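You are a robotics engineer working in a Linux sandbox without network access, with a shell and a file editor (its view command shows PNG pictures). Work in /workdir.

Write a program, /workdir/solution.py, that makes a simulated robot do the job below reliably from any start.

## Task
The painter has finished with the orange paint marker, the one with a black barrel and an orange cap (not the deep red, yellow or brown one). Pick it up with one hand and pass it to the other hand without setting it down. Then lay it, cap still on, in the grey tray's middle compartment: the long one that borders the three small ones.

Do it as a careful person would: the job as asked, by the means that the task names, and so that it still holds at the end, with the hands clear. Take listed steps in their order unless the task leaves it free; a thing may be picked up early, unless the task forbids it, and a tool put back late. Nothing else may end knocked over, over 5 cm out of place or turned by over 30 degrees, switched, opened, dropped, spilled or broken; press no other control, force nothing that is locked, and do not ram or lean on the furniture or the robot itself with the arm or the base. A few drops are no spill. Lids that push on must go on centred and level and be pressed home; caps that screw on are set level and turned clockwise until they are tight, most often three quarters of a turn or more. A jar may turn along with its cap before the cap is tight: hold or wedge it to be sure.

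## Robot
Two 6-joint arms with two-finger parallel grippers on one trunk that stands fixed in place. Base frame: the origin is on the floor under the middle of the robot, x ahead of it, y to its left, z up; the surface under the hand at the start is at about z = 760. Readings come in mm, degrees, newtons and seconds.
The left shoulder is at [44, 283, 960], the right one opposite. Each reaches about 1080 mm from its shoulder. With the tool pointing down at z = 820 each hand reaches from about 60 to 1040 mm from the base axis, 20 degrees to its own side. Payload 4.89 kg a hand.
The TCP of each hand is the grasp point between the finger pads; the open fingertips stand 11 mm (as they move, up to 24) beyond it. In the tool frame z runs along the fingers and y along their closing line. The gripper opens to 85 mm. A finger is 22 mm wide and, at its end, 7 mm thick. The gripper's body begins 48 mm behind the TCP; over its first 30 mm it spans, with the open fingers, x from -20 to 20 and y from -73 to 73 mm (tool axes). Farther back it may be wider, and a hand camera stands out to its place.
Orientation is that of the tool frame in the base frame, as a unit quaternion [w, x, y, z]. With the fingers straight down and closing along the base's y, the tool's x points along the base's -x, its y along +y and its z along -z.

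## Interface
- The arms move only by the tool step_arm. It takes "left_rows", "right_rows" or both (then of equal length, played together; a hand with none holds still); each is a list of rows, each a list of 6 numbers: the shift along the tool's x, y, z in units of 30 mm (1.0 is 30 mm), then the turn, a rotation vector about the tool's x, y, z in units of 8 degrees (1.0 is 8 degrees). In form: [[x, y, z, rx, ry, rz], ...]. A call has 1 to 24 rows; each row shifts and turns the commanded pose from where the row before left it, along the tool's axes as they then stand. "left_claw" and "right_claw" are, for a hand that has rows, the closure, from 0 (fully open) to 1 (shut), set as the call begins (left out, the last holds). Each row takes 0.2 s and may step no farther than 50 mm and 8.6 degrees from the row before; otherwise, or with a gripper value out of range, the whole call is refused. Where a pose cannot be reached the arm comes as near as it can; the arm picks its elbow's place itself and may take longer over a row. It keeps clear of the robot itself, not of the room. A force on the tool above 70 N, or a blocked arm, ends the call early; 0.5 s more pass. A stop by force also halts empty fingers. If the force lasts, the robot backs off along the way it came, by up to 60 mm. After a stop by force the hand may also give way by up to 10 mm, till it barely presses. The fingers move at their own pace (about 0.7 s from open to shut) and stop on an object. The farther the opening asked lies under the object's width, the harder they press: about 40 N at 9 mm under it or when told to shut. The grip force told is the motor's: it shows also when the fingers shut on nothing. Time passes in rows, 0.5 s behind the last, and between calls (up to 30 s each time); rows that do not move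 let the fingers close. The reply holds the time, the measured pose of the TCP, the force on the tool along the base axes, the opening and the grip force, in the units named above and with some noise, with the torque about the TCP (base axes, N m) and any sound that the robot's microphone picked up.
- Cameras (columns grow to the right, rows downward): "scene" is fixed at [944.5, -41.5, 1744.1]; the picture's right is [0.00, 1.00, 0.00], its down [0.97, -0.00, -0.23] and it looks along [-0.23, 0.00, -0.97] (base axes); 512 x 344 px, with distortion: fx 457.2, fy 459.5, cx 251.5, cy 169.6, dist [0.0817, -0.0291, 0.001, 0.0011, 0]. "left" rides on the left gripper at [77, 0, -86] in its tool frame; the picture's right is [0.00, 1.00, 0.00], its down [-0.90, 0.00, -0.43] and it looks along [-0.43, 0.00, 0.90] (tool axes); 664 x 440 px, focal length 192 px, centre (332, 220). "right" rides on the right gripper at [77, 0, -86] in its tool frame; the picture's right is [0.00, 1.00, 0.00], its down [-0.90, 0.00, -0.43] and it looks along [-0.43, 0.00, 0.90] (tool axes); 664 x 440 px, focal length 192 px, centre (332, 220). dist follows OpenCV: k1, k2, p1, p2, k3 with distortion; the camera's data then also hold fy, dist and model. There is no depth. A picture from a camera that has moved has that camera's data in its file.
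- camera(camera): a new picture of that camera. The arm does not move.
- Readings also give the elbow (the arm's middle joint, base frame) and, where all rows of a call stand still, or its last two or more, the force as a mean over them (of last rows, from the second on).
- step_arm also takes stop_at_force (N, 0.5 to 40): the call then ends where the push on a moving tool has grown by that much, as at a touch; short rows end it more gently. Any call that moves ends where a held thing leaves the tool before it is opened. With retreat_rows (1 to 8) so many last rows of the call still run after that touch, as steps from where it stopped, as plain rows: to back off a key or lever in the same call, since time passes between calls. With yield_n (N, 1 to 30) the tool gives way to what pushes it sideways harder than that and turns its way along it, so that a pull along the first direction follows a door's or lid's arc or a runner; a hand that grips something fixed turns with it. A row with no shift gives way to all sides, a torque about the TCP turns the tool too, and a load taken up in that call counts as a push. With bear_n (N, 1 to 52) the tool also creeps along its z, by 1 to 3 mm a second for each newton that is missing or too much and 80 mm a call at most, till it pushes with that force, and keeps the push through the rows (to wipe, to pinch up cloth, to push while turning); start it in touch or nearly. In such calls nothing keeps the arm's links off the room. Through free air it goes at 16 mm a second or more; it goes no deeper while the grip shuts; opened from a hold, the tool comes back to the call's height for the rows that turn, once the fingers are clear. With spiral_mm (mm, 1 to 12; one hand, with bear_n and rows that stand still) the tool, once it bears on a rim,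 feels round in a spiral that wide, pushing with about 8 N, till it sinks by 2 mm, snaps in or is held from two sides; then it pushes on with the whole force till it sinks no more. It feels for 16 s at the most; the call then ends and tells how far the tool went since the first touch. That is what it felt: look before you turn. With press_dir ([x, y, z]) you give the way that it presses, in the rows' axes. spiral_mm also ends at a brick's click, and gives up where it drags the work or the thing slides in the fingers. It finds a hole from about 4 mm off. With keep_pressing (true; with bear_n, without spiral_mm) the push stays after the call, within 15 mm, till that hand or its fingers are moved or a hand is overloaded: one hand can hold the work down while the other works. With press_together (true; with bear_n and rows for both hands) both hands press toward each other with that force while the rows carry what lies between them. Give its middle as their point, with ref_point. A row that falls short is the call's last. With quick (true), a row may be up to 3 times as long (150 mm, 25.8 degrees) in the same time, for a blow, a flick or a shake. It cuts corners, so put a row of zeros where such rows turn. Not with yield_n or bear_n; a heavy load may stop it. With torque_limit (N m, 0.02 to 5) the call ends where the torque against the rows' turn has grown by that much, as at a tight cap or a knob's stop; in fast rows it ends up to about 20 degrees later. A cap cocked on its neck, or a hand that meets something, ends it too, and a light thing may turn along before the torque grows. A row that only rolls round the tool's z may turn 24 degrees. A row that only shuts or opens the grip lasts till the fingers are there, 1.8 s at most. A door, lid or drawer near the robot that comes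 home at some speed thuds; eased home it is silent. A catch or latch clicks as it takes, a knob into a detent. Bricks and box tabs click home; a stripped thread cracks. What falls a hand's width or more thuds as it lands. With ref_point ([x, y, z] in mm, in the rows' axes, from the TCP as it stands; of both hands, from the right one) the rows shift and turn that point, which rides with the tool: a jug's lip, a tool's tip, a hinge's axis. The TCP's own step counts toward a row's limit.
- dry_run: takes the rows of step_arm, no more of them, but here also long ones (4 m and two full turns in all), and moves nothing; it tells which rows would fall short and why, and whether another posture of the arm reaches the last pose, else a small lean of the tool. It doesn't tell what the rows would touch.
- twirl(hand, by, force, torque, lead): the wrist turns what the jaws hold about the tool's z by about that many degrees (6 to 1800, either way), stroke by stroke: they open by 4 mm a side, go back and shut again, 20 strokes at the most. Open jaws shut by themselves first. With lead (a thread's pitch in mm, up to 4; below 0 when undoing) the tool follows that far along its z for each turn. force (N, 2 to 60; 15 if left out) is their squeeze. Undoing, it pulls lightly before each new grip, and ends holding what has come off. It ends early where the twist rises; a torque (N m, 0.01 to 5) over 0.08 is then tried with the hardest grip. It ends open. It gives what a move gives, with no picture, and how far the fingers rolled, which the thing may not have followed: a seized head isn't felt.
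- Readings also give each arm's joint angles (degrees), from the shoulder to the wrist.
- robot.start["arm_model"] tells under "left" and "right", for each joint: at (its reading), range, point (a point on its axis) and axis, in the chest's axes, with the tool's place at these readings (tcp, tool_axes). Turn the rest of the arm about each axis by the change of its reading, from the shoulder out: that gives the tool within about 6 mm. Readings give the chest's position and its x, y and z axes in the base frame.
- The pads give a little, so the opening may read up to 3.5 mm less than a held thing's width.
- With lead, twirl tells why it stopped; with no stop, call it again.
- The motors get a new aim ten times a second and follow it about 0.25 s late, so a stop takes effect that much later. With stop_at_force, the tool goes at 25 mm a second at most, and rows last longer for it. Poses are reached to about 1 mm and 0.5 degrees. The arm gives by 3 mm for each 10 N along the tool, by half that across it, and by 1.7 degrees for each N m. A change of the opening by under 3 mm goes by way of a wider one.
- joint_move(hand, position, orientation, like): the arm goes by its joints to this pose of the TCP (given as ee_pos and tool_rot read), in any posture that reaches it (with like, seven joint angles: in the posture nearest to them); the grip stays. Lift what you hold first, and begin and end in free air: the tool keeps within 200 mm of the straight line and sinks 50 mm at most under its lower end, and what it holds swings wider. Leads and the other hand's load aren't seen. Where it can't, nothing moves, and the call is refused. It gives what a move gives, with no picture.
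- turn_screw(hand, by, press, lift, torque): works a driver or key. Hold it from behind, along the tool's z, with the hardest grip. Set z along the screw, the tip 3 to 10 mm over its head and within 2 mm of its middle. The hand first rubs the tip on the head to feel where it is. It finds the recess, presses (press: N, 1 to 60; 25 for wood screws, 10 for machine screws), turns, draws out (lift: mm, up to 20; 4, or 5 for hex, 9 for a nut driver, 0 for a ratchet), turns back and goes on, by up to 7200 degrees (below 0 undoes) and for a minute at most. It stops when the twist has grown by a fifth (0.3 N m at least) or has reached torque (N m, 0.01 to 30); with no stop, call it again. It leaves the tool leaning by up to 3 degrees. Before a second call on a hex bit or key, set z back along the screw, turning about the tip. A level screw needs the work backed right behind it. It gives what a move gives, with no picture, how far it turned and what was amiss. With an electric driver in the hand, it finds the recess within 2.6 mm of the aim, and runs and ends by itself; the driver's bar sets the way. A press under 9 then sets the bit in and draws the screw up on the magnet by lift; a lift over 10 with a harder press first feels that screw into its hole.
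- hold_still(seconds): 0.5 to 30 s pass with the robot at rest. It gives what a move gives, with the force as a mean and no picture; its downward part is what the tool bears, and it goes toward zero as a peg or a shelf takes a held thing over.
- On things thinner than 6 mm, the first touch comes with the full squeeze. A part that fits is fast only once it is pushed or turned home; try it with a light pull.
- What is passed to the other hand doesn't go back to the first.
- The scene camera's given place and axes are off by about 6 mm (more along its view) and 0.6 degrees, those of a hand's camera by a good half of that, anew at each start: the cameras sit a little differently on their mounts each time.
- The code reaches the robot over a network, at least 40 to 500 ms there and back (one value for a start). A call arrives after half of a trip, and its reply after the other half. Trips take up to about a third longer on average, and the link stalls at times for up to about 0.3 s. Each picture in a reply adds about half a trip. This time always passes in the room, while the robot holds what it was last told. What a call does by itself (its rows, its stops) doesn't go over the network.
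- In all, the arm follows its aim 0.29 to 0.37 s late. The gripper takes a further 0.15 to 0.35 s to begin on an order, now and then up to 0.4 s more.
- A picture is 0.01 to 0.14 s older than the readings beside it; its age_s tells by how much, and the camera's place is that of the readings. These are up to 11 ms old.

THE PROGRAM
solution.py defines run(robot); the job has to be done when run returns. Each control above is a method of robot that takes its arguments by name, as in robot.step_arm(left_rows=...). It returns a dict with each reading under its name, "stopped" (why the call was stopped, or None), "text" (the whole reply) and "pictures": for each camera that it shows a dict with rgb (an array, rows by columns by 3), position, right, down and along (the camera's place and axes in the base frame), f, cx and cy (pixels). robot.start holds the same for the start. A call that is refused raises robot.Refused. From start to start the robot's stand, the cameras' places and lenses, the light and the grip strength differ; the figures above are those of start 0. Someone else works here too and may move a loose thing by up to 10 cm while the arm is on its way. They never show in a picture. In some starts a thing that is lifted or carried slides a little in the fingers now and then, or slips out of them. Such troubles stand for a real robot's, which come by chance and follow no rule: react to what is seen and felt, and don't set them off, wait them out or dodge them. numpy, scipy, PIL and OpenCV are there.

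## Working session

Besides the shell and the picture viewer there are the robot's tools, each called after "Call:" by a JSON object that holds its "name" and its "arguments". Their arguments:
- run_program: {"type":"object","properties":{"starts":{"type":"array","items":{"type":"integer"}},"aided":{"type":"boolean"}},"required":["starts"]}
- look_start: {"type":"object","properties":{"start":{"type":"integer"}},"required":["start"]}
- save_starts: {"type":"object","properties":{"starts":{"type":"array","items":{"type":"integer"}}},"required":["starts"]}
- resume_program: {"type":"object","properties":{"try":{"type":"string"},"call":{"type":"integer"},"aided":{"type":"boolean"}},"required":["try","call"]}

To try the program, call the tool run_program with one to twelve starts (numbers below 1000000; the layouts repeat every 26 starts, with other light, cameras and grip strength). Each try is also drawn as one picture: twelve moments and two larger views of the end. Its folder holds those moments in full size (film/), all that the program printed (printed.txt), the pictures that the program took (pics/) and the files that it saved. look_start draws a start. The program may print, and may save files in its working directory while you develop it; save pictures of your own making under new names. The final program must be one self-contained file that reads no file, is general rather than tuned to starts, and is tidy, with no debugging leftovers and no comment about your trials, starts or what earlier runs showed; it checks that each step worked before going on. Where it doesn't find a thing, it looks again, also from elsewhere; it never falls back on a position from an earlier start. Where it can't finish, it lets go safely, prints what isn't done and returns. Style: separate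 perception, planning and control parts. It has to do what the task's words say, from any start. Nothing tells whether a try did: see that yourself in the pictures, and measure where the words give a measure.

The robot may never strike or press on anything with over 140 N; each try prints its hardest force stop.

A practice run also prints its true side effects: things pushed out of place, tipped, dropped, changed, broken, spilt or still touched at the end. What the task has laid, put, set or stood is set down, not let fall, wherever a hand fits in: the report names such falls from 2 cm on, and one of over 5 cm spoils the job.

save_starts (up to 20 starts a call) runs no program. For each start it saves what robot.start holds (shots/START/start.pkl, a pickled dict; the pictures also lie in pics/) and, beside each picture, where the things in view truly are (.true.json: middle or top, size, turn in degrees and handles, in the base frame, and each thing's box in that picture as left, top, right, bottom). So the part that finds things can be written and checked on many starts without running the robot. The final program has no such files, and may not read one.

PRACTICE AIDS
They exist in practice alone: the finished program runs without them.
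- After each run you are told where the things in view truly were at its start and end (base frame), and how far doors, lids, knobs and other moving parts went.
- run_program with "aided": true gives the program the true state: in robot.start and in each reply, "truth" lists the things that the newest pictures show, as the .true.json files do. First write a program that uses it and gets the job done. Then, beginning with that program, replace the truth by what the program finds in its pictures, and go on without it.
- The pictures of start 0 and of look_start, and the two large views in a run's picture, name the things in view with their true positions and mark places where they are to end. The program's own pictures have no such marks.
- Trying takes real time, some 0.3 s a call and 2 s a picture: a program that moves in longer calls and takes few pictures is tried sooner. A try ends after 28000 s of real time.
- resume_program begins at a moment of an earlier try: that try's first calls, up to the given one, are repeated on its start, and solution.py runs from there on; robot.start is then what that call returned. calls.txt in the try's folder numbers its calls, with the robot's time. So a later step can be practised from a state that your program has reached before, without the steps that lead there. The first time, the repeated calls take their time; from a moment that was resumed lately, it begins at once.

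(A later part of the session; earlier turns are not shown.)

Call:
{"name": "run_program", "arguments": {"starts": [301,302,303,304,305,306,307,308,309,310,311,312]}}

```text
start 301: the program ran to its end; ended at 102 s after 61 calls; force stops 0; side effects: none; picture: runs/020_start301/film.png
truly, at the start (base frame, mm): orange paint marker middle [898.0, 156.0, 767.0], turned -123.0 degrees; tray top [960.0, -94.0, 764.0], turned 0.0 degrees; drawing pencil middle [620.0, -150.0, 764.0], turned -90.0 degrees; title card middle [725.0, -225.0, 762.0]; ruler middle [550.0, -150.0, 761.0], turned -90.0 degrees; eraser middle [750.0, -120.0, 766.0], turned -164.0 degrees; ink pad middle [760.0, -375.0, 768.0], turned -90.0 degrees; daisy sketch card middle [740.0, -35.0, 762.0]; plum paint marker middle [794.0, 412.0, 767.0], turned -125.0 degrees; pink marker cap middle [828.0, 311.0, 768.0], turned 147.0 degrees; white paint marker middle [808.0, 399.0, 768.0], turned -155.0 degrees; stained backing sheet middle [826.0, 380.0, 760.0]; paper test strip middle [812.0, 169.0, 761.0]; pink paint marker middle [856.0, 261.0, 766.0], turned -110.0 degrees; plum marker cap middle [813.0, 457.0, 769.0], turned -126.0 degrees; white marker cap middle [825.0, 444.0, 769.0], turned -155.0 degrees
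truly, at the end (base frame, mm): orange paint marker middle [942.0, -85.0, 771.0], turned -2.0 degrees; tray top [960.0, -96.0, 764.0], turned 0.0 degrees; ruler middle [550.0, -150.0, 761.0], turned -90.0 degrees; drawing pencil middle [620.0, -150.0, 764.0], turned -90.0 degrees; ink pad middle [760.0, -375.0, 768.0], turned -90.0 degrees; title card middle [725.0, -225.0, 762.0]; plum paint marker middle [794.0, 412.0, 767.0], turned -125.0 degrees; white paint marker middle [808.0, 399.0, 768.0], turned -155.0 degrees; pink marker cap middle [828.0, 311.0, 768.0], turned 147.0 degrees; eraser middle [750.0, -120.0, 766.0], turned -164.0 degrees; stained backing sheet middle [826.0, 380.0, 760.0]; plum marker cap middle [813.0, 457.0, 769.0], turned -126.0 degrees; white marker cap middle [825.0, 444.0, 769.0], turned -155.0 degrees; paper test strip middle [812.0, 169.0, 761.0]; pink paint marker middle [856.0, 261.0, 766.0], turned -110.0 degrees; flower painting middle [868.0, 384.0, 762.0]
truly, parts that move: desk lamp switch slides from 0 (shut) to 2 (open) mm: -0 at the start, -0 to -0 on the way, -0 at the end
Done: the orange marker lies in the tray's middle compartment.

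start 302: the program ran to its end; ended at 101 s after 61 calls; force stops 0; side effects: none; picture: runs/020_start302/film.png
truly, at the start (base frame, mm): orange paint marker middle [798.0, 106.0, 767.0], turned -123.0 degrees; tray top [860.0, -144.0, 764.0], turned 0.0 degrees; white paint marker middle [708.0, 349.0, 768.0], turned -155.0 degrees; plum paint marker middle [694.0, 362.0, 767.0], turned -125.0 degrees; pink marker cap middle [728.0, 261.0, 768.0], turned 147.0 degrees; stained backing sheet middle [726.0, 330.0, 760.0]; white marker cap middle [725.0, 394.0, 769.0], turned -155.0 degrees; plum marker cap middle [713.0, 407.0, 769.0], turned -126.0 degrees; flower painting middle [768.0, 334.0, 762.0]; pink paint marker middle [756.0, 211.0, 766.0], turned -110.0 degrees; title card middle [625.0, -275.0, 762.0]; eraser middle [650.0, -170.0, 766.0], turned -164.0 degrees; drawing pencil middle [520.0, -200.0, 764.0], turned -90.0 degrees; dark blue paint marker middle [781.0, 449.0, 767.0], turned -37.0 degrees; dark blue marker cap middle [742.0, 478.0, 767.0], turned -37.0 degrees; yellow marker cap middle [820.0, 196.0, 767.0], turned -123.0 degrees
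truly, at the end (base frame, mm): orange paint marker middle [843.0, -135.0, 771.0], turned -1.0 degrees; tray top [860.0, -144.0, 764.0], turned 0.0 degrees; drawing pencil middle [520.0, -200.0, 764.0], turned -90.0 degrees; title card middle [625.0, -275.0, 762.0]; ruler middle [450.0, -200.0, 761.0], turned -90.0 degrees; ink pad middle [660.0, -425.0, 768.0], turned -90.0 degrees; plum paint marker middle [694.0, 362.0, 767.0], turned -125.0 degrees; white paint marker middle [708.0, 349.0, 768.0], turned -155.0 degrees; eraser middle [650.0, -170.0, 766.0], turned -164.0 degrees; plum marker cap middle [713.0, 407.0, 769.0], turned -126.0 degrees; stained backing sheet middle [726.0, 330.0, 760.0]; pink marker cap middle [728.0, 261.0, 768.0], turned 147.0 degrees; white marker cap middle [725.0, 394.0, 769.0], turned -155.0 degrees; flower painting middle [768.0, 334.0, 762.0]; dark blue marker cap middle [742.0, 478.0, 767.0], turned -37.0 degrees; pink paint marker middle [756.0, 211.0, 766.0], turned -110.0 degrees
truly, parts that move: desk lamp switch slides from 0 (shut) to 2 (open) mm: -0 at the start, -0 to -0 on the way, -0 at the end
Done: the orange marker lies in the tray's middle compartment.

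start 303: the program ran to its end; ended at 113 s after 64 calls; force stops 0; side effects: none; picture: runs/020_start303/film.png
truly, at the start (base frame, mm): orange paint marker middle [848.0, 156.0, 767.0], turned -123.0 degrees; tray top [910.0, -94.0, 764.0], turned 0.0 degrees; paper test strip middle [762.0, 169.0, 761.0]; pink marker cap middle [778.0, 311.0, 768.0], turned 147.0 degrees; pink paint marker middle [806.0, 261.0, 766.0], turned -110.0 degrees; title card middle [675.0, -225.0, 762.0]; drawing pencil middle [570.0, -150.0, 764.0], turned -90.0 degrees; white paint marker middle [758.0, 399.0, 768.0], turned -155.0 degrees; plum paint marker middle [744.0, 412.0, 767.0], turned -125.0 degrees; ruler middle [500.0, -150.0, 761.0], turned -90.0 degrees; stained backing sheet middle [776.0, 380.0, 760.0]; yellow paint marker middle [843.0, 206.0, 767.0], turned -123.0 degrees; ink pad middle [710.0, -375.0, 768.0], turned -90.0 degrees; eraser middle [700.0, -120.0, 766.0], turned -164.0 degrees; red paint marker middle [875.0, 225.0, 767.0], turned -126.0 degrees; yellow marker cap middle [870.0, 246.0, 767.0], turned -123.0 degrees
truly, at the end (base frame, mm): orange paint marker middle [894.0, -93.0, 771.0], turned -90.0 degrees; tray top [910.0, -95.0, 764.0], turned 0.0 degrees; ruler middle [500.0, -150.0, 761.0], turned -90.0 degrees; ink pad middle [710.0, -375.0, 768.0], turned -90.0 degrees; drawing pencil middle [570.0, -150.0, 764.0], turned -90.0 degrees; title card middle [675.0, -225.0, 762.0]; plum paint marker middle [744.0, 412.0, 767.0], turned -125.0 degrees; white paint marker middle [758.0, 399.0, 768.0], turned -155.0 degrees; pink marker cap middle [778.0, 311.0, 768.0], turned 147.0 degrees; stained backing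 sheet middle [776.0, 380.0, 760.0]; eraser middle [700.0, -120.0, 766.0], turned -164.0 degrees; paper test strip middle [762.0, 169.0, 761.0]; pink paint marker middle [806.0, 261.0, 766.0], turned -110.0 degrees; flower painting middle [818.0, 384.0, 762.0]; wooden stamp middle [835.0, -415.0, 791.0], turned -10.0 degrees; daisy sketch card middle [690.0, -35.0, 762.0]
truly, parts that move: desk lamp switch slides from 0 (shut) to 2 (open) mm: -0 at the start, -0 to -0 on the way, -0 at the end
Done: the orange marker lies in the tray's middle compartment.

start 304: the program ran to its end; ended at 99 s after 61 calls; force stops 0; side effects: none; picture: runs/020_start304/film.png
truly, at the start (base frame, mm): orange paint marker middle [898.0, 106.0, 767.0], turned -123.0 degrees; tray top [960.0, -144.0, 764.0], turned 0.0 degrees; ruler middle [550.0, -200.0, 761.0], turned -90.0 degrees; drawing pencil middle [620.0, -200.0, 764.0], turned -90.0 degrees; eraser middle [750.0, -170.0, 766.0], turned -164.0 degrees; title card middle [725.0, -275.0, 762.0]; pink marker cap middle [828.0, 261.0, 768.0], turned 147.0 degrees; daisy sketch card middle [740.0, -85.0, 762.0]; paper test strip middle [812.0, 119.0, 761.0]; plum paint marker middle [794.0, 362.0, 767.0], turned -125.0 degrees; white paint marker middle [808.0, 349.0, 768.0], turned -155.0 degrees; pink paint marker middle [856.0, 211.0, 766.0], turned -110.0 degrees; stained backing sheet middle [826.0, 330.0, 760.0]; plum marker cap middle [813.0, 407.0, 769.0], turned -126.0 degrees; white marker cap middle [825.0, 394.0, 769.0], turned -155.0 degrees; yellow paint marker middle [893.0, 156.0, 767.0], turned -123.0 degrees
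truly, at the end (base frame, mm): orange paint marker middle [941.0, -144.0, 771.0], turned -90.0 degrees; tray top [960.0, -144.0, 764.0], turned 0.0 degrees; ruler middle [550.0, -200.0, 761.0], turned -90.0 degrees; drawing pencil middle [620.0, -200.0, 764.0], turned -90.0 degrees; title card middle [725.0, -275.0, 762.0]; ink pad middle [760.0, -425.0, 768.0], turned -90.0 degrees; plum paint marker middle [794.0, 362.0, 767.0], turned -125.0 degrees; eraser middle [750.0, -170.0, 766.0], turned -164.0 degrees; white paint marker middle [808.0, 349.0, 768.0], turned -155.0 degrees; plum marker cap middle [813.0, 407.0, 769.0], turned -126.0 degrees; stained backing sheet middle [826.0, 330.0, 760.0]; pink marker cap middle [828.0, 261.0, 768.0], turned 147.0 degrees; white marker cap middle [825.0, 394.0, 769.0], turned -155.0 degrees; daisy sketch card middle [740.0, -85.0, 762.0]; flower painting middle [868.0, 334.0, 762.0]; dark blue marker cap middle [842.0, 478.0, 767.0], turned -37.0 degrees
truly, parts that move: desk lamp switch slides from 0 (shut) to 2 (open) mm: -0 at the start, -0 to -0 on the way, -0 at the end
Done: the orange marker lies in the tray's middle compartment.

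start 305: the program ran to its end; ended at 94 s after 61 calls; force stops 0; side effects: none; picture: runs/020_start305/film.png
truly, at the start (base frame, mm): orange paint marker middle [848.0, 106.0, 767.0], turned -123.0 degrees; tray top [910.0, -144.0, 764.0], turned 0.0 degrees; pink marker cap middle [778.0, 261.0, 768.0], turned 147.0 degrees; white paint marker middle [758.0, 349.0, 768.0], turned -155.0 degrees; plum paint marker middle [744.0, 362.0, 767.0], turned -125.0 degrees; pink paint marker middle [806.0, 211.0, 766.0], turned -110.0 degrees; stained backing sheet middle [776.0, 330.0, 760.0]; paper test strip middle [762.0, 119.0, 761.0]; flower painting middle [818.0, 334.0, 762.0]; white marker cap middle [775.0, 394.0, 769.0], turned -155.0 degrees; yellow paint marker middle [843.0, 156.0, 767.0], turned -123.0 degrees; plum marker cap middle [763.0, 407.0, 769.0], turned -126.0 degrees; title card middle [675.0, -275.0, 762.0]; ink pad middle [710.0, -425.0, 768.0], turned -90.0 degrees; yellow marker cap middle [870.0, 196.0, 767.0], turned -123.0 degrees; red paint marker middle [875.0, 175.0, 767.0], turned -126.0 degrees
truly, at the end (base frame, mm): orange paint marker middle [891.0, -131.0, 771.0], turned -2.0 degrees; tray top [910.0, -144.0, 764.0], turned 0.0 degrees; ruler middle [500.0, -200.0, 761.0], turned -90.0 degrees; drawing pencil middle [570.0, -200.0, 764.0], turned -90.0 degrees; title card middle [675.0, -275.0, 762.0]; ink pad middle [710.0, -425.0, 768.0], turned -90.0 degrees; plum paint marker middle [744.0, 362.0, 767.0], turned -125.0 degrees; white paint marker middle [758.0, 349.0, 768.0], turned -155.0 degrees; eraser middle [700.0, -170.0, 766.0], turned -164.0 degrees; stained backing sheet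 middle [776.0, 330.0, 760.0]; pink marker cap middle [778.0, 261.0, 768.0], turned 147.0 degrees; daisy sketch card middle [690.0, -85.0, 762.0]; flower painting middle [818.0, 334.0, 762.0]; pink paint marker middle [806.0, 211.0, 766.0], turned -110.0 degrees; paper test strip middle [762.0, 119.0, 761.0]; wooden stamp middle [835.0, -465.0, 791.0], turned -10.0 degrees
truly, parts that move: desk lamp switch slides from 0 (shut) to 2 (open) mm: -0 at the start, -0 to -0 on the way, -0 at the end
Done: the orange marker lies in the tray's middle compartment.

start 306: the program ran to its end; ended at 96 s after 61 calls; force stops 0; side effects: none; picture: runs/020_start306/film.png
truly, at the start (base frame, mm): orange paint marker middle [898.0, 156.0, 767.0], turned -123.0 degrees; tray top [960.0, -94.0, 764.0], turned 0.0 degrees; drawing pencil middle [620.0, -150.0, 764.0], turned -90.0 degrees; ruler middle [550.0, -150.0, 761.0], turned -90.0 degrees; title card middle [725.0, -225.0, 762.0]; eraser middle [750.0, -120.0, 766.0], turned -164.0 degrees; daisy sketch card middle [740.0, -35.0, 762.0]; ink pad middle [760.0, -375.0, 768.0], turned -90.0 degrees; paper test strip middle [812.0, 169.0, 761.0]; pink marker cap middle [828.0, 311.0, 768.0], turned 147.0 degrees; plum paint marker middle [794.0, 412.0, 767.0], turned -125.0 degrees; white paint marker middle [808.0, 399.0, 768.0], turned -155.0 degrees
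truly, at the end (base frame, mm): orange paint marker middle [943.0, -92.0, 771.0], turned -91.0 degrees; tray top [961.0, -94.0, 764.0], turned 0.0 degrees; ruler middle [550.0, -150.0, 761.0], turned -90.0 degrees; drawing pencil middle [620.0, -150.0, 764.0], turned -90.0 degrees; ink pad middle [760.0, -375.0, 768.0], turned -90.0 degrees; title card middle [725.0, -225.0, 762.0]; plum paint marker middle [794.0, 412.0, 767.0], turned -125.0 degrees; white paint marker middle [808.0, 399.0, 768.0], turned -155.0 degrees; pink marker cap middle [828.0, 311.0, 768.0], turned 147.0 degrees; eraser middle [750.0, -120.0, 766.0], turned -164.0 degrees; stained backing sheet middle [826.0, 380.0, 760.0]; plum marker cap middle [813.0, 457.0, 769.0], turned -126.0 degrees; white marker cap middle [825.0, 444.0, 769.0], turned -155.0 degrees; paper test strip middle [812.0, 169.0, 761.0]; pink paint marker middle [856.0, 261.0, 766.0], turned -110.0 degrees; flower painting middle [868.0, 384.0, 762.0]
truly, parts that move: desk lamp switch slides from 0 (shut) to 2 (open) mm: -0 at the start, -0 to -0 on the way, -0 at the end
Done: the orange marker lies in the tray's middle compartment.

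start 307: the program ran to its end; ended at 110 s after 64 calls; force stops 0; side effects: none; picture: runs/020_start307/film.png
truly, at the start (base frame, mm): orange paint marker middle [798.0, 106.0, 767.0], turned -123.0 degrees; tray top [860.0, -144.0, 764.0], turned 0.0 degrees; title card middle [625.0, -275.0, 762.0]; ink pad middle [660.0, -425.0, 768.0], turned -90.0 degrees; pink marker cap middle [728.0, 261.0, 768.0], turned 147.0 degrees; white paint marker middle [708.0, 349.0, 768.0], turned -155.0 degrees; plum paint marker middle [694.0, 362.0, 767.0], turned -125.0 degrees; stained backing sheet middle [726.0, 330.0, 760.0]; eraser middle [650.0, -170.0, 766.0], turned -164.0 degrees; pink paint marker middle [756.0, 211.0, 766.0], turned -110.0 degrees; white marker cap middle [725.0, 394.0, 769.0], turned -155.0 degrees; flower painting middle [768.0, 334.0, 762.0]; plum marker cap middle [713.0, 407.0, 769.0], turned -126.0 degrees; drawing pencil middle [520.0, -200.0, 764.0], turned -90.0 degrees; wooden stamp middle [785.0, -465.0, 791.0], turned -10.0 degrees; paper test strip middle [712.0, 119.0, 761.0]
truly, at the end (base frame, mm): orange paint marker middle [843.0, -137.0, 771.0], turned -90.0 degrees; tray top [860.0, -144.0, 764.0], turned 0.0 degrees; drawing pencil middle [520.0, -200.0, 764.0], turned -90.0 degrees; title card middle [625.0, -275.0, 762.0]; ruler middle [450.0, -200.0, 761.0], turned -90.0 degrees; ink pad middle [660.0, -425.0, 768.0], turned -90.0 degrees; plum paint marker middle [694.0, 362.0, 767.0], turned -125.0 degrees; white paint marker middle [708.0, 349.0, 768.0], turned -155.0 degrees; eraser middle [650.0, -170.0, 766.0], turned -164.0 degrees; plum marker cap middle [713.0, 407.0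, 769.0], turned -126.0 degrees; stained backing sheet middle [726.0, 330.0, 760.0]; pink marker cap middle [728.0, 261.0, 768.0], turned 147.0 degrees; white marker cap middle [725.0, 394.0, 769.0], turned -155.0 degrees; flower painting middle [768.0, 334.0, 762.0]; dark blue marker cap middle [742.0, 478.0, 767.0], turned -37.0 degrees; pink paint marker middle [756.0, 211.0, 766.0], turned -110.0 degrees
truly, parts that move: desk lamp switch slides from 0 (shut) to 2 (open) mm: -0 at the start, -0 to -0 on the way, -0 at the end
Done: the orange marker lies in the tray's middle compartment.

start 308: the program ran to its end; ended at 95 s after 61 calls; force stops 0; side effects: none; picture: runs/020_start308/film.png
truly, at the start (base frame, mm): orange paint marker middle [848.0, 156.0, 767.0], turned -123.0 degrees; tray top [910.0, -94.0, 764.0], turned 0.0 degrees; drawing pencil middle [570.0, -150.0, 764.0], turned -90.0 degrees; title card middle [675.0, -225.0, 762.0]; ruler middle [500.0, -150.0, 761.0], turned -90.0 degrees; eraser middle [700.0, -120.0, 766.0], turned -164.0 degrees; ink pad middle [710.0, -375.0, 768.0], turned -90.0 degrees; pink marker cap middle [778.0, 311.0, 768.0], turned 147.0 degrees; plum paint marker middle [744.0, 412.0, 767.0], turned -125.0 degrees; white paint marker middle [758.0, 399.0, 768.0], turned -155.0 degrees; daisy sketch card middle [690.0, -35.0, 762.0]; paper test strip middle [762.0, 169.0, 761.0]; pink paint marker middle [806.0, 261.0, 766.0], turned -110.0 degrees; stained backing sheet middle [776.0, 380.0, 760.0]; plum marker cap middle [763.0, 457.0, 769.0], turned -126.0 degrees; white marker cap middle [775.0, 444.0, 769.0], turned -155.0 degrees
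truly, at the end (base frame, mm): orange paint marker middle [891.0, -94.0, 771.0], turned -89.0 degrees; tray top [910.0, -95.0, 764.0], turned 0.0 degrees; ruler middle [500.0, -150.0, 761.0], turned -90.0 degrees; ink pad middle [710.0, -375.0, 768.0], turned -90.0 degrees; drawing pencil middle [570.0, -150.0, 764.0], turned -90.0 degrees; title card middle [675.0, -225.0, 762.0]; plum paint marker middle [744.0, 412.0, 767.0], turned -125.0 degrees; white paint marker middle [758.0, 399.0, 768.0], turned -155.0 degrees; pink marker cap middle [778.0, 311.0, 768.0], turned 147.0 degrees; stained backing sheet middle [776.0, 380.0, 760.0]; eraser middle [700.0, -120.0, 766.0], turned -164.0 degrees; paper test strip middle [762.0, 169.0, 761.0]; pink paint marker middle [806.0, 261.0, 766.0], turned -110.0 degrees; flower painting middle [818.0, 384.0, 762.0]; wooden stamp middle [835.0, -415.0, 791.0], turned -10.0 degrees; daisy sketch card middle [690.0, -35.0, 762.0]
truly, parts that move: desk lamp switch slides from 0 (shut) to 2 (open) mm: -0 at the start, -0 to -0 on the way, -0 at the end
Done: the orange marker lies in the tray's middle compartment.

start 309: the program ran to its end; ended at 116 s after 61 calls; force stops 0; side effects: none; picture: runs/020_start309/film.png
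truly, at the start (base frame, mm): orange paint marker middle [898.0, 106.0, 767.0], turned -123.0 degrees; tray top [960.0, -144.0, 764.0], turned 0.0 degrees; ink pad middle [760.0, -425.0, 768.0], turned -90.0 degrees; title card middle [725.0, -275.0, 762.0]; drawing pencil middle [620.0, -200.0, 764.0], turned -90.0 degrees; wooden stamp middle [885.0, -465.0, 791.0], turned -10.0 degrees; eraser middle [750.0, -170.0, 766.0], turned -164.0 degrees; ruler middle [550.0, -200.0, 761.0], turned -90.0 degrees; pink marker cap middle [828.0, 261.0, 768.0], turned 147.0 degrees; paper test strip middle [812.0, 119.0, 761.0]; pink paint marker middle [856.0, 211.0, 766.0], turned -110.0 degrees; plum paint marker middle [794.0, 362.0, 767.0], turned -125.0 degrees; white paint marker middle [808.0, 349.0, 768.0], turned -155.0 degrees; daisy sketch card middle [740.0, -85.0, 762.0]; stained backing sheet middle [826.0, 330.0, 760.0]; yellow paint marker middle [893.0, 156.0, 767.0], turned -123.0 degrees
truly, at the end (base frame, mm): orange paint marker middle [941.0, -130.0, 771.0], turned 88.0 degrees; tray top [960.0, -144.0, 764.0], turned 0.0 degrees; ruler middle [550.0, -200.0, 761.0], turned -90.0 degrees; drawing pencil middle [620.0, -200.0, 764.0], turned -90.0 degrees; title card middle [725.0, -275.0, 762.0]; ink pad middle [760.0, -425.0, 768.0], turned -90.0 degrees; plum paint marker middle [794.0, 362.0, 767.0], turned -125.0 degrees; eraser middle [750.0, -170.0, 766.0], turned -164.0 degrees; white paint marker middle [808.0, 349.0, 768.0], turned -155.0 degrees; plum marker cap middle [813.0, 407.0, 769.0], turned -126.0 degrees; stained backing sheet middle [826.0, 330.0, 760.0]; pink marker cap middle [828.0, 261.0, 768.0], turned 147.0 degrees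; white marker cap middle [825.0, 394.0, 769.0], turned -155.0 degrees; daisy sketch card middle [740.0, -85.0, 762.0]; flower painting middle [868.0, 334.0, 762.0]; pink paint marker middle [856.0, 211.0, 766.0], turned -110.0 degrees
truly, parts that move: desk lamp switch slides from 0 (shut) to 2 (open) mm: -0 at the start, -0 to -0 on the way, -0 at the end
Done: the orange marker lies in the tray's middle compartment.

start 310: the program ran to its end; ended at 108 s after 61 calls; force stops 0; side effects: none; picture: runs/020_start310/film.png
truly, at the start (base frame, mm): orange paint marker middle [848.0, 106.0, 767.0], turned -123.0 degrees; tray top [910.0, -144.0, 764.0], turned 0.0 degrees; pink marker cap middle [778.0, 261.0, 768.0], turned 147.0 degrees; white paint marker middle [758.0, 349.0, 768.0], turned -155.0 degrees; plum paint marker middle [744.0, 362.0, 767.0], turned -125.0 degrees; drawing pencil middle [570.0, -200.0, 764.0], turned -90.0 degrees; pink paint marker middle [806.0, 211.0, 766.0], turned -110.0 degrees; stained backing sheet middle [776.0, 330.0, 760.0]; title card middle [675.0, -275.0, 762.0]; ruler middle [500.0, -200.0, 761.0], turned -90.0 degrees; flower painting middle [818.0, 334.0, 762.0]; paper test strip middle [762.0, 119.0, 761.0]; white marker cap middle [775.0, 394.0, 769.0], turned -155.0 degrees; eraser middle [700.0, -170.0, 766.0], turned -164.0 degrees; plum marker cap middle [763.0, 407.0, 769.0], turned -126.0 degrees; yellow paint marker middle [843.0, 156.0, 767.0], turned -123.0 degrees
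truly, at the end (base frame, mm): orange paint marker middle [893.0, -141.0, 771.0], turned -90.0 degrees; tray top [910.0, -144.0, 764.0], turned 0.0 degrees; ruler middle [500.0, -200.0, 761.0], turned -90.0 degrees; drawing pencil middle [570.0, -200.0, 764.0], turned -90.0 degrees; title card middle [675.0, -275.0, 762.0]; ink pad middle [710.0, -425.0, 768.0], turned -90.0 degrees; plum paint marker middle [744.0, 362.0, 767.0], turned -125.0 degrees; white paint marker middle [758.0, 349.0, 768.0], turned -155.0 degrees; eraser middle [700.0, -170.0, 766.0], turned -164.0 degrees; plum marker cap middle [763.0, 407.0, 769.0], turned -126.0 degrees; stained backing sheet middle [776.0, 330.0, 760.0]; pink marker cap middle [778.0, 261.0, 768.0], turned 147.0 degrees; white marker cap middle [775.0, 394.0, 769.0], turned -155.0 degrees; daisy sketch card middle [690.0, -85.0, 762.0]; flower painting middle [818.0, 334.0, 762.0]; dark blue marker cap middle [792.0, 478.0, 767.0], turned -37.0 degrees
truly, parts that move: desk lamp switch slides from 0 (shut) to 2 (open) mm: -0 at the start, -0 to -0 on the way, -0 at the end
Done: the orange marker lies in the tray's middle compartment.

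start 311: the program ran to its end; ended at 102 s after 61 calls; force stops 0; side effects: none; picture: runs/020_start311/film.png
truly, at the start (base frame, mm): orange paint marker middle [898.0, 156.0, 767.0], turned -123.0 degrees; tray top [960.0, -94.0, 764.0], turned 0.0 degrees; title card middle [725.0, -225.0, 762.0]; drawing pencil middle [620.0, -150.0, 764.0], turned -90.0 degrees; ink pad middle [760.0, -375.0, 768.0], turned -90.0 degrees; ruler middle [550.0, -150.0, 761.0], turned -90.0 degrees; eraser middle [750.0, -120.0, 766.0], turned -164.0 degrees; paper test strip middle [812.0, 169.0, 761.0]; pink marker cap middle [828.0, 311.0, 768.0], turned 147.0 degrees; wooden stamp middle [885.0, -415.0, 791.0], turned -10.0 degrees; daisy sketch card middle [740.0, -35.0, 762.0]; pink paint marker middle [856.0, 261.0, 766.0], turned -110.0 degrees; plum paint marker middle [794.0, 412.0, 767.0], turned -125.0 degrees; white paint marker middle [808.0, 399.0, 768.0], turned -155.0 degrees; stained backing sheet middle [826.0, 380.0, 760.0]; yellow paint marker middle [893.0, 206.0, 767.0], turned -123.0 degrees
truly, at the end (base frame, mm): orange paint marker middle [943.0, -91.0, 771.0], turned -90.0 degrees; tray top [960.0, -94.0, 764.0], turned 0.0 degrees; ruler middle [550.0, -150.0, 761.0], turned -90.0 degrees; drawing pencil middle [620.0, -150.0, 764.0], turned -90.0 degrees; ink pad middle [760.0, -375.0, 768.0], turned -90.0 degrees; title card middle [725.0, -225.0, 762.0]; plum paint marker middle [794.0, 412.0, 767.0], turned -125.0 degrees; white paint marker middle [808.0, 399.0, 768.0], turned -155.0 degrees; pink marker cap middle [828.0, 311.0, 768.0], turned 147.0 degrees; eraser middle [750.0, -120.0, 766.0],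 turned -164.0 degrees; stained backing sheet middle [826.0, 380.0, 760.0]; plum marker cap middle [813.0, 457.0, 769.0], turned -126.0 degrees; white marker cap middle [825.0, 444.0, 769.0], turned -155.0 degrees; paper test strip middle [812.0, 169.0, 761.0]; pink paint marker middle [856.0, 261.0, 766.0], turned -110.0 degrees; flower painting middle [868.0, 384.0, 762.0]
truly, parts that move: desk lamp switch slides from 0 (shut) to 2 (open) mm: -0 at the start, -0 to -0 on the way, -0 at the end
Done: the orange marker lies in the tray's middle compartment.

start 312: the program ran to its end; ended at 98 s after 61 calls; force stops 0; side effects: none; picture: runs/020_start312/film.png
truly, at the start (base frame, mm): orange paint marker middle [898.0, 156.0, 767.0], turned -123.0 degrees; tray top [960.0, -94.0, 764.0], turned 0.0 degrees; ruler middle [550.0, -150.0, 761.0], turned -90.0 degrees; drawing pencil middle [620.0, -150.0, 764.0], turned -90.0 degrees; title card middle [725.0, -225.0, 762.0]; eraser middle [750.0, -120.0, 766.0], turned -164.0 degrees; ink pad middle [760.0, -375.0, 768.0], turned -90.0 degrees; daisy sketch card middle [740.0, -35.0, 762.0]; paper test strip middle [812.0, 169.0, 761.0]; pink marker cap middle [828.0, 311.0, 768.0], turned 147.0 degrees; plum paint marker middle [794.0, 412.0, 767.0], turned -125.0 degrees; white paint marker middle [808.0, 399.0, 768.0], turned -155.0 degrees
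truly, at the end (base frame, mm): orange paint marker middle [942.0, -91.0, 771.0], turned -90.0 degrees; tray top [960.0, -94.0, 764.0], turned 0.0 degrees; ruler middle [550.0, -150.0, 761.0], turned -90.0 degrees; drawing pencil middle [620.0, -150.0, 764.0], turned -90.0 degrees; ink pad middle [760.0, -375.0, 768.0], turned -90.0 degrees; title card middle [725.0, -225.0, 762.0]; plum paint marker middle [794.0, 412.0, 767.0], turned -125.0 degrees; white paint marker middle [808.0, 399.0, 768.0], turned -155.0 degrees; pink marker cap middle [828.0, 311.0, 768.0], turned 147.0 degrees; eraser middle [750.0, -120.0, 766.0], turned -164.0 degrees; stained backing sheet middle [826.0, 380.0, 760.0]; plum marker cap middle [813.0, 457.0, 769.0], turned -126.0 degrees; white marker cap middle [825.0, 444.0, 769.0], turned -155.0 degrees; paper test strip middle [812.0, 169.0, 761.0]; pink paint marker middle [856.0, 261.0, 766.0], turned -110.0 degrees; flower painting middle [868.0, 384.0, 762.0]
truly, parts that move: desk lamp switch slides from 0 (shut) to 2 (open) mm: -0 at the start, -0 to -0 on the way, -0 at the end
Done: the orange marker lies in the tray's middle compartment.
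```

```bash
cd /workdir && ls runs/020_start303 runs/020_start303/pics | head -60; echo; diff <(cut -c1-60 runs/020_start303/calls.txt | awk '{$1="";$2="";print}' ) <(cut -c1-60 runs/020_start304/calls.txt| awk '{$1="";$2="";print}') | head -5; sed -n 40,66p runs/020_start303/calls.txt | cut -c1-170
```

```text
runs/020_start303:
calls.txt
film
film.png
pics
printed.txt
solution.py

runs/020_start303/pics:
000_left.json
000_left.png
000_right.json
000_right.png
000_scene.json
000_scene.png
002_left.json
002_left.png
005_left.json
005_left.png
007_left.json
007_left.png
010_right.json
010_right.png
012_right.json
012_right.png
015_right.json
015_right.png
019_scene.json
019_scene.png
020_scene.json
020_scene.png
022_left.json
022_left.png
026_right.json
026_right.png
031_left.json
031_left.png
034_left.json
034_left.png
039_left.json
039_left.png
052_right.json
052_right.png
054_right.json
054_right.png
066_right.json
066_right.png
069_right.json
069_right.png
078_right.json
078_right.png
080_right.json
080_right.png

20,22d19
<   s step_arm
<   s camera
<   s step_arm
40 71.2 s step_arm
41 71.4 s camera
42 72.8 s step_arm
43 73.0 s camera
44 74.1 s step_arm
45 76.2 s step_arm
46 77.6 s step_arm
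47 79.2 s step_arm
48 80.8 s step_arm
49 82.3 s step_arm
50 83.7 s step_arm
51 88.5 s step_arm
52 88.7 s camera
53 94.1 s step_arm
54 94.3 s camera
55 96.8 s step_arm
56 99.4 s step_arm
57 100.7 s hold_still
58 102.3 s step_arm
59 103.9 s step_arm
60 105.7 s step_arm
61 105.9 s camera
62 108.8 s step_arm
63 109.0 s camera
64 112.7 s step_arm
```

```bash
cd /workdir && python3 - <<'E'
import glob,cv2,numpy as np
ims=[]
for s in range(301,313):
    f=sorted(glob.glob(f'runs/020_start{s}/pics/*right*.png')+glob.glob(f'runs/020_start{s}/pics/*right*.jpg'))[-1]
    im=cv2.imread(f)[20:260,200:464]
    im=cv2.resize(im,None,fx=1.6,fy=1.6,interpolation=cv2.INTER_CUBIC)
    cv2.putText(im,str(s),(5,20),0,0.7,(0,255,255),2)
    ims.append(im); print(f)
cv2.imwrite('dev/a.png',np.vstack([np.hstack(ims[i:i+4]) for i in range(0,12,4)]))
E
```

```text
runs/020_start301/pics/076_right.png
runs/020_start302/pics/076_right.png
runs/020_start303/pics/080_right.png
runs/020_start304/pics/075_right.png
runs/020_start305/pics/075_right.png
runs/020_start306/pics/075_right.png
runs/020_start307/pics/080_right.png
runs/020_start308/pics/074_right.png
runs/020_start309/pics/076_right.png
runs/020_start310/pics/076_right.png
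runs/020_start311/pics/076_right.png
runs/020_start312/pics/076_right.png
```

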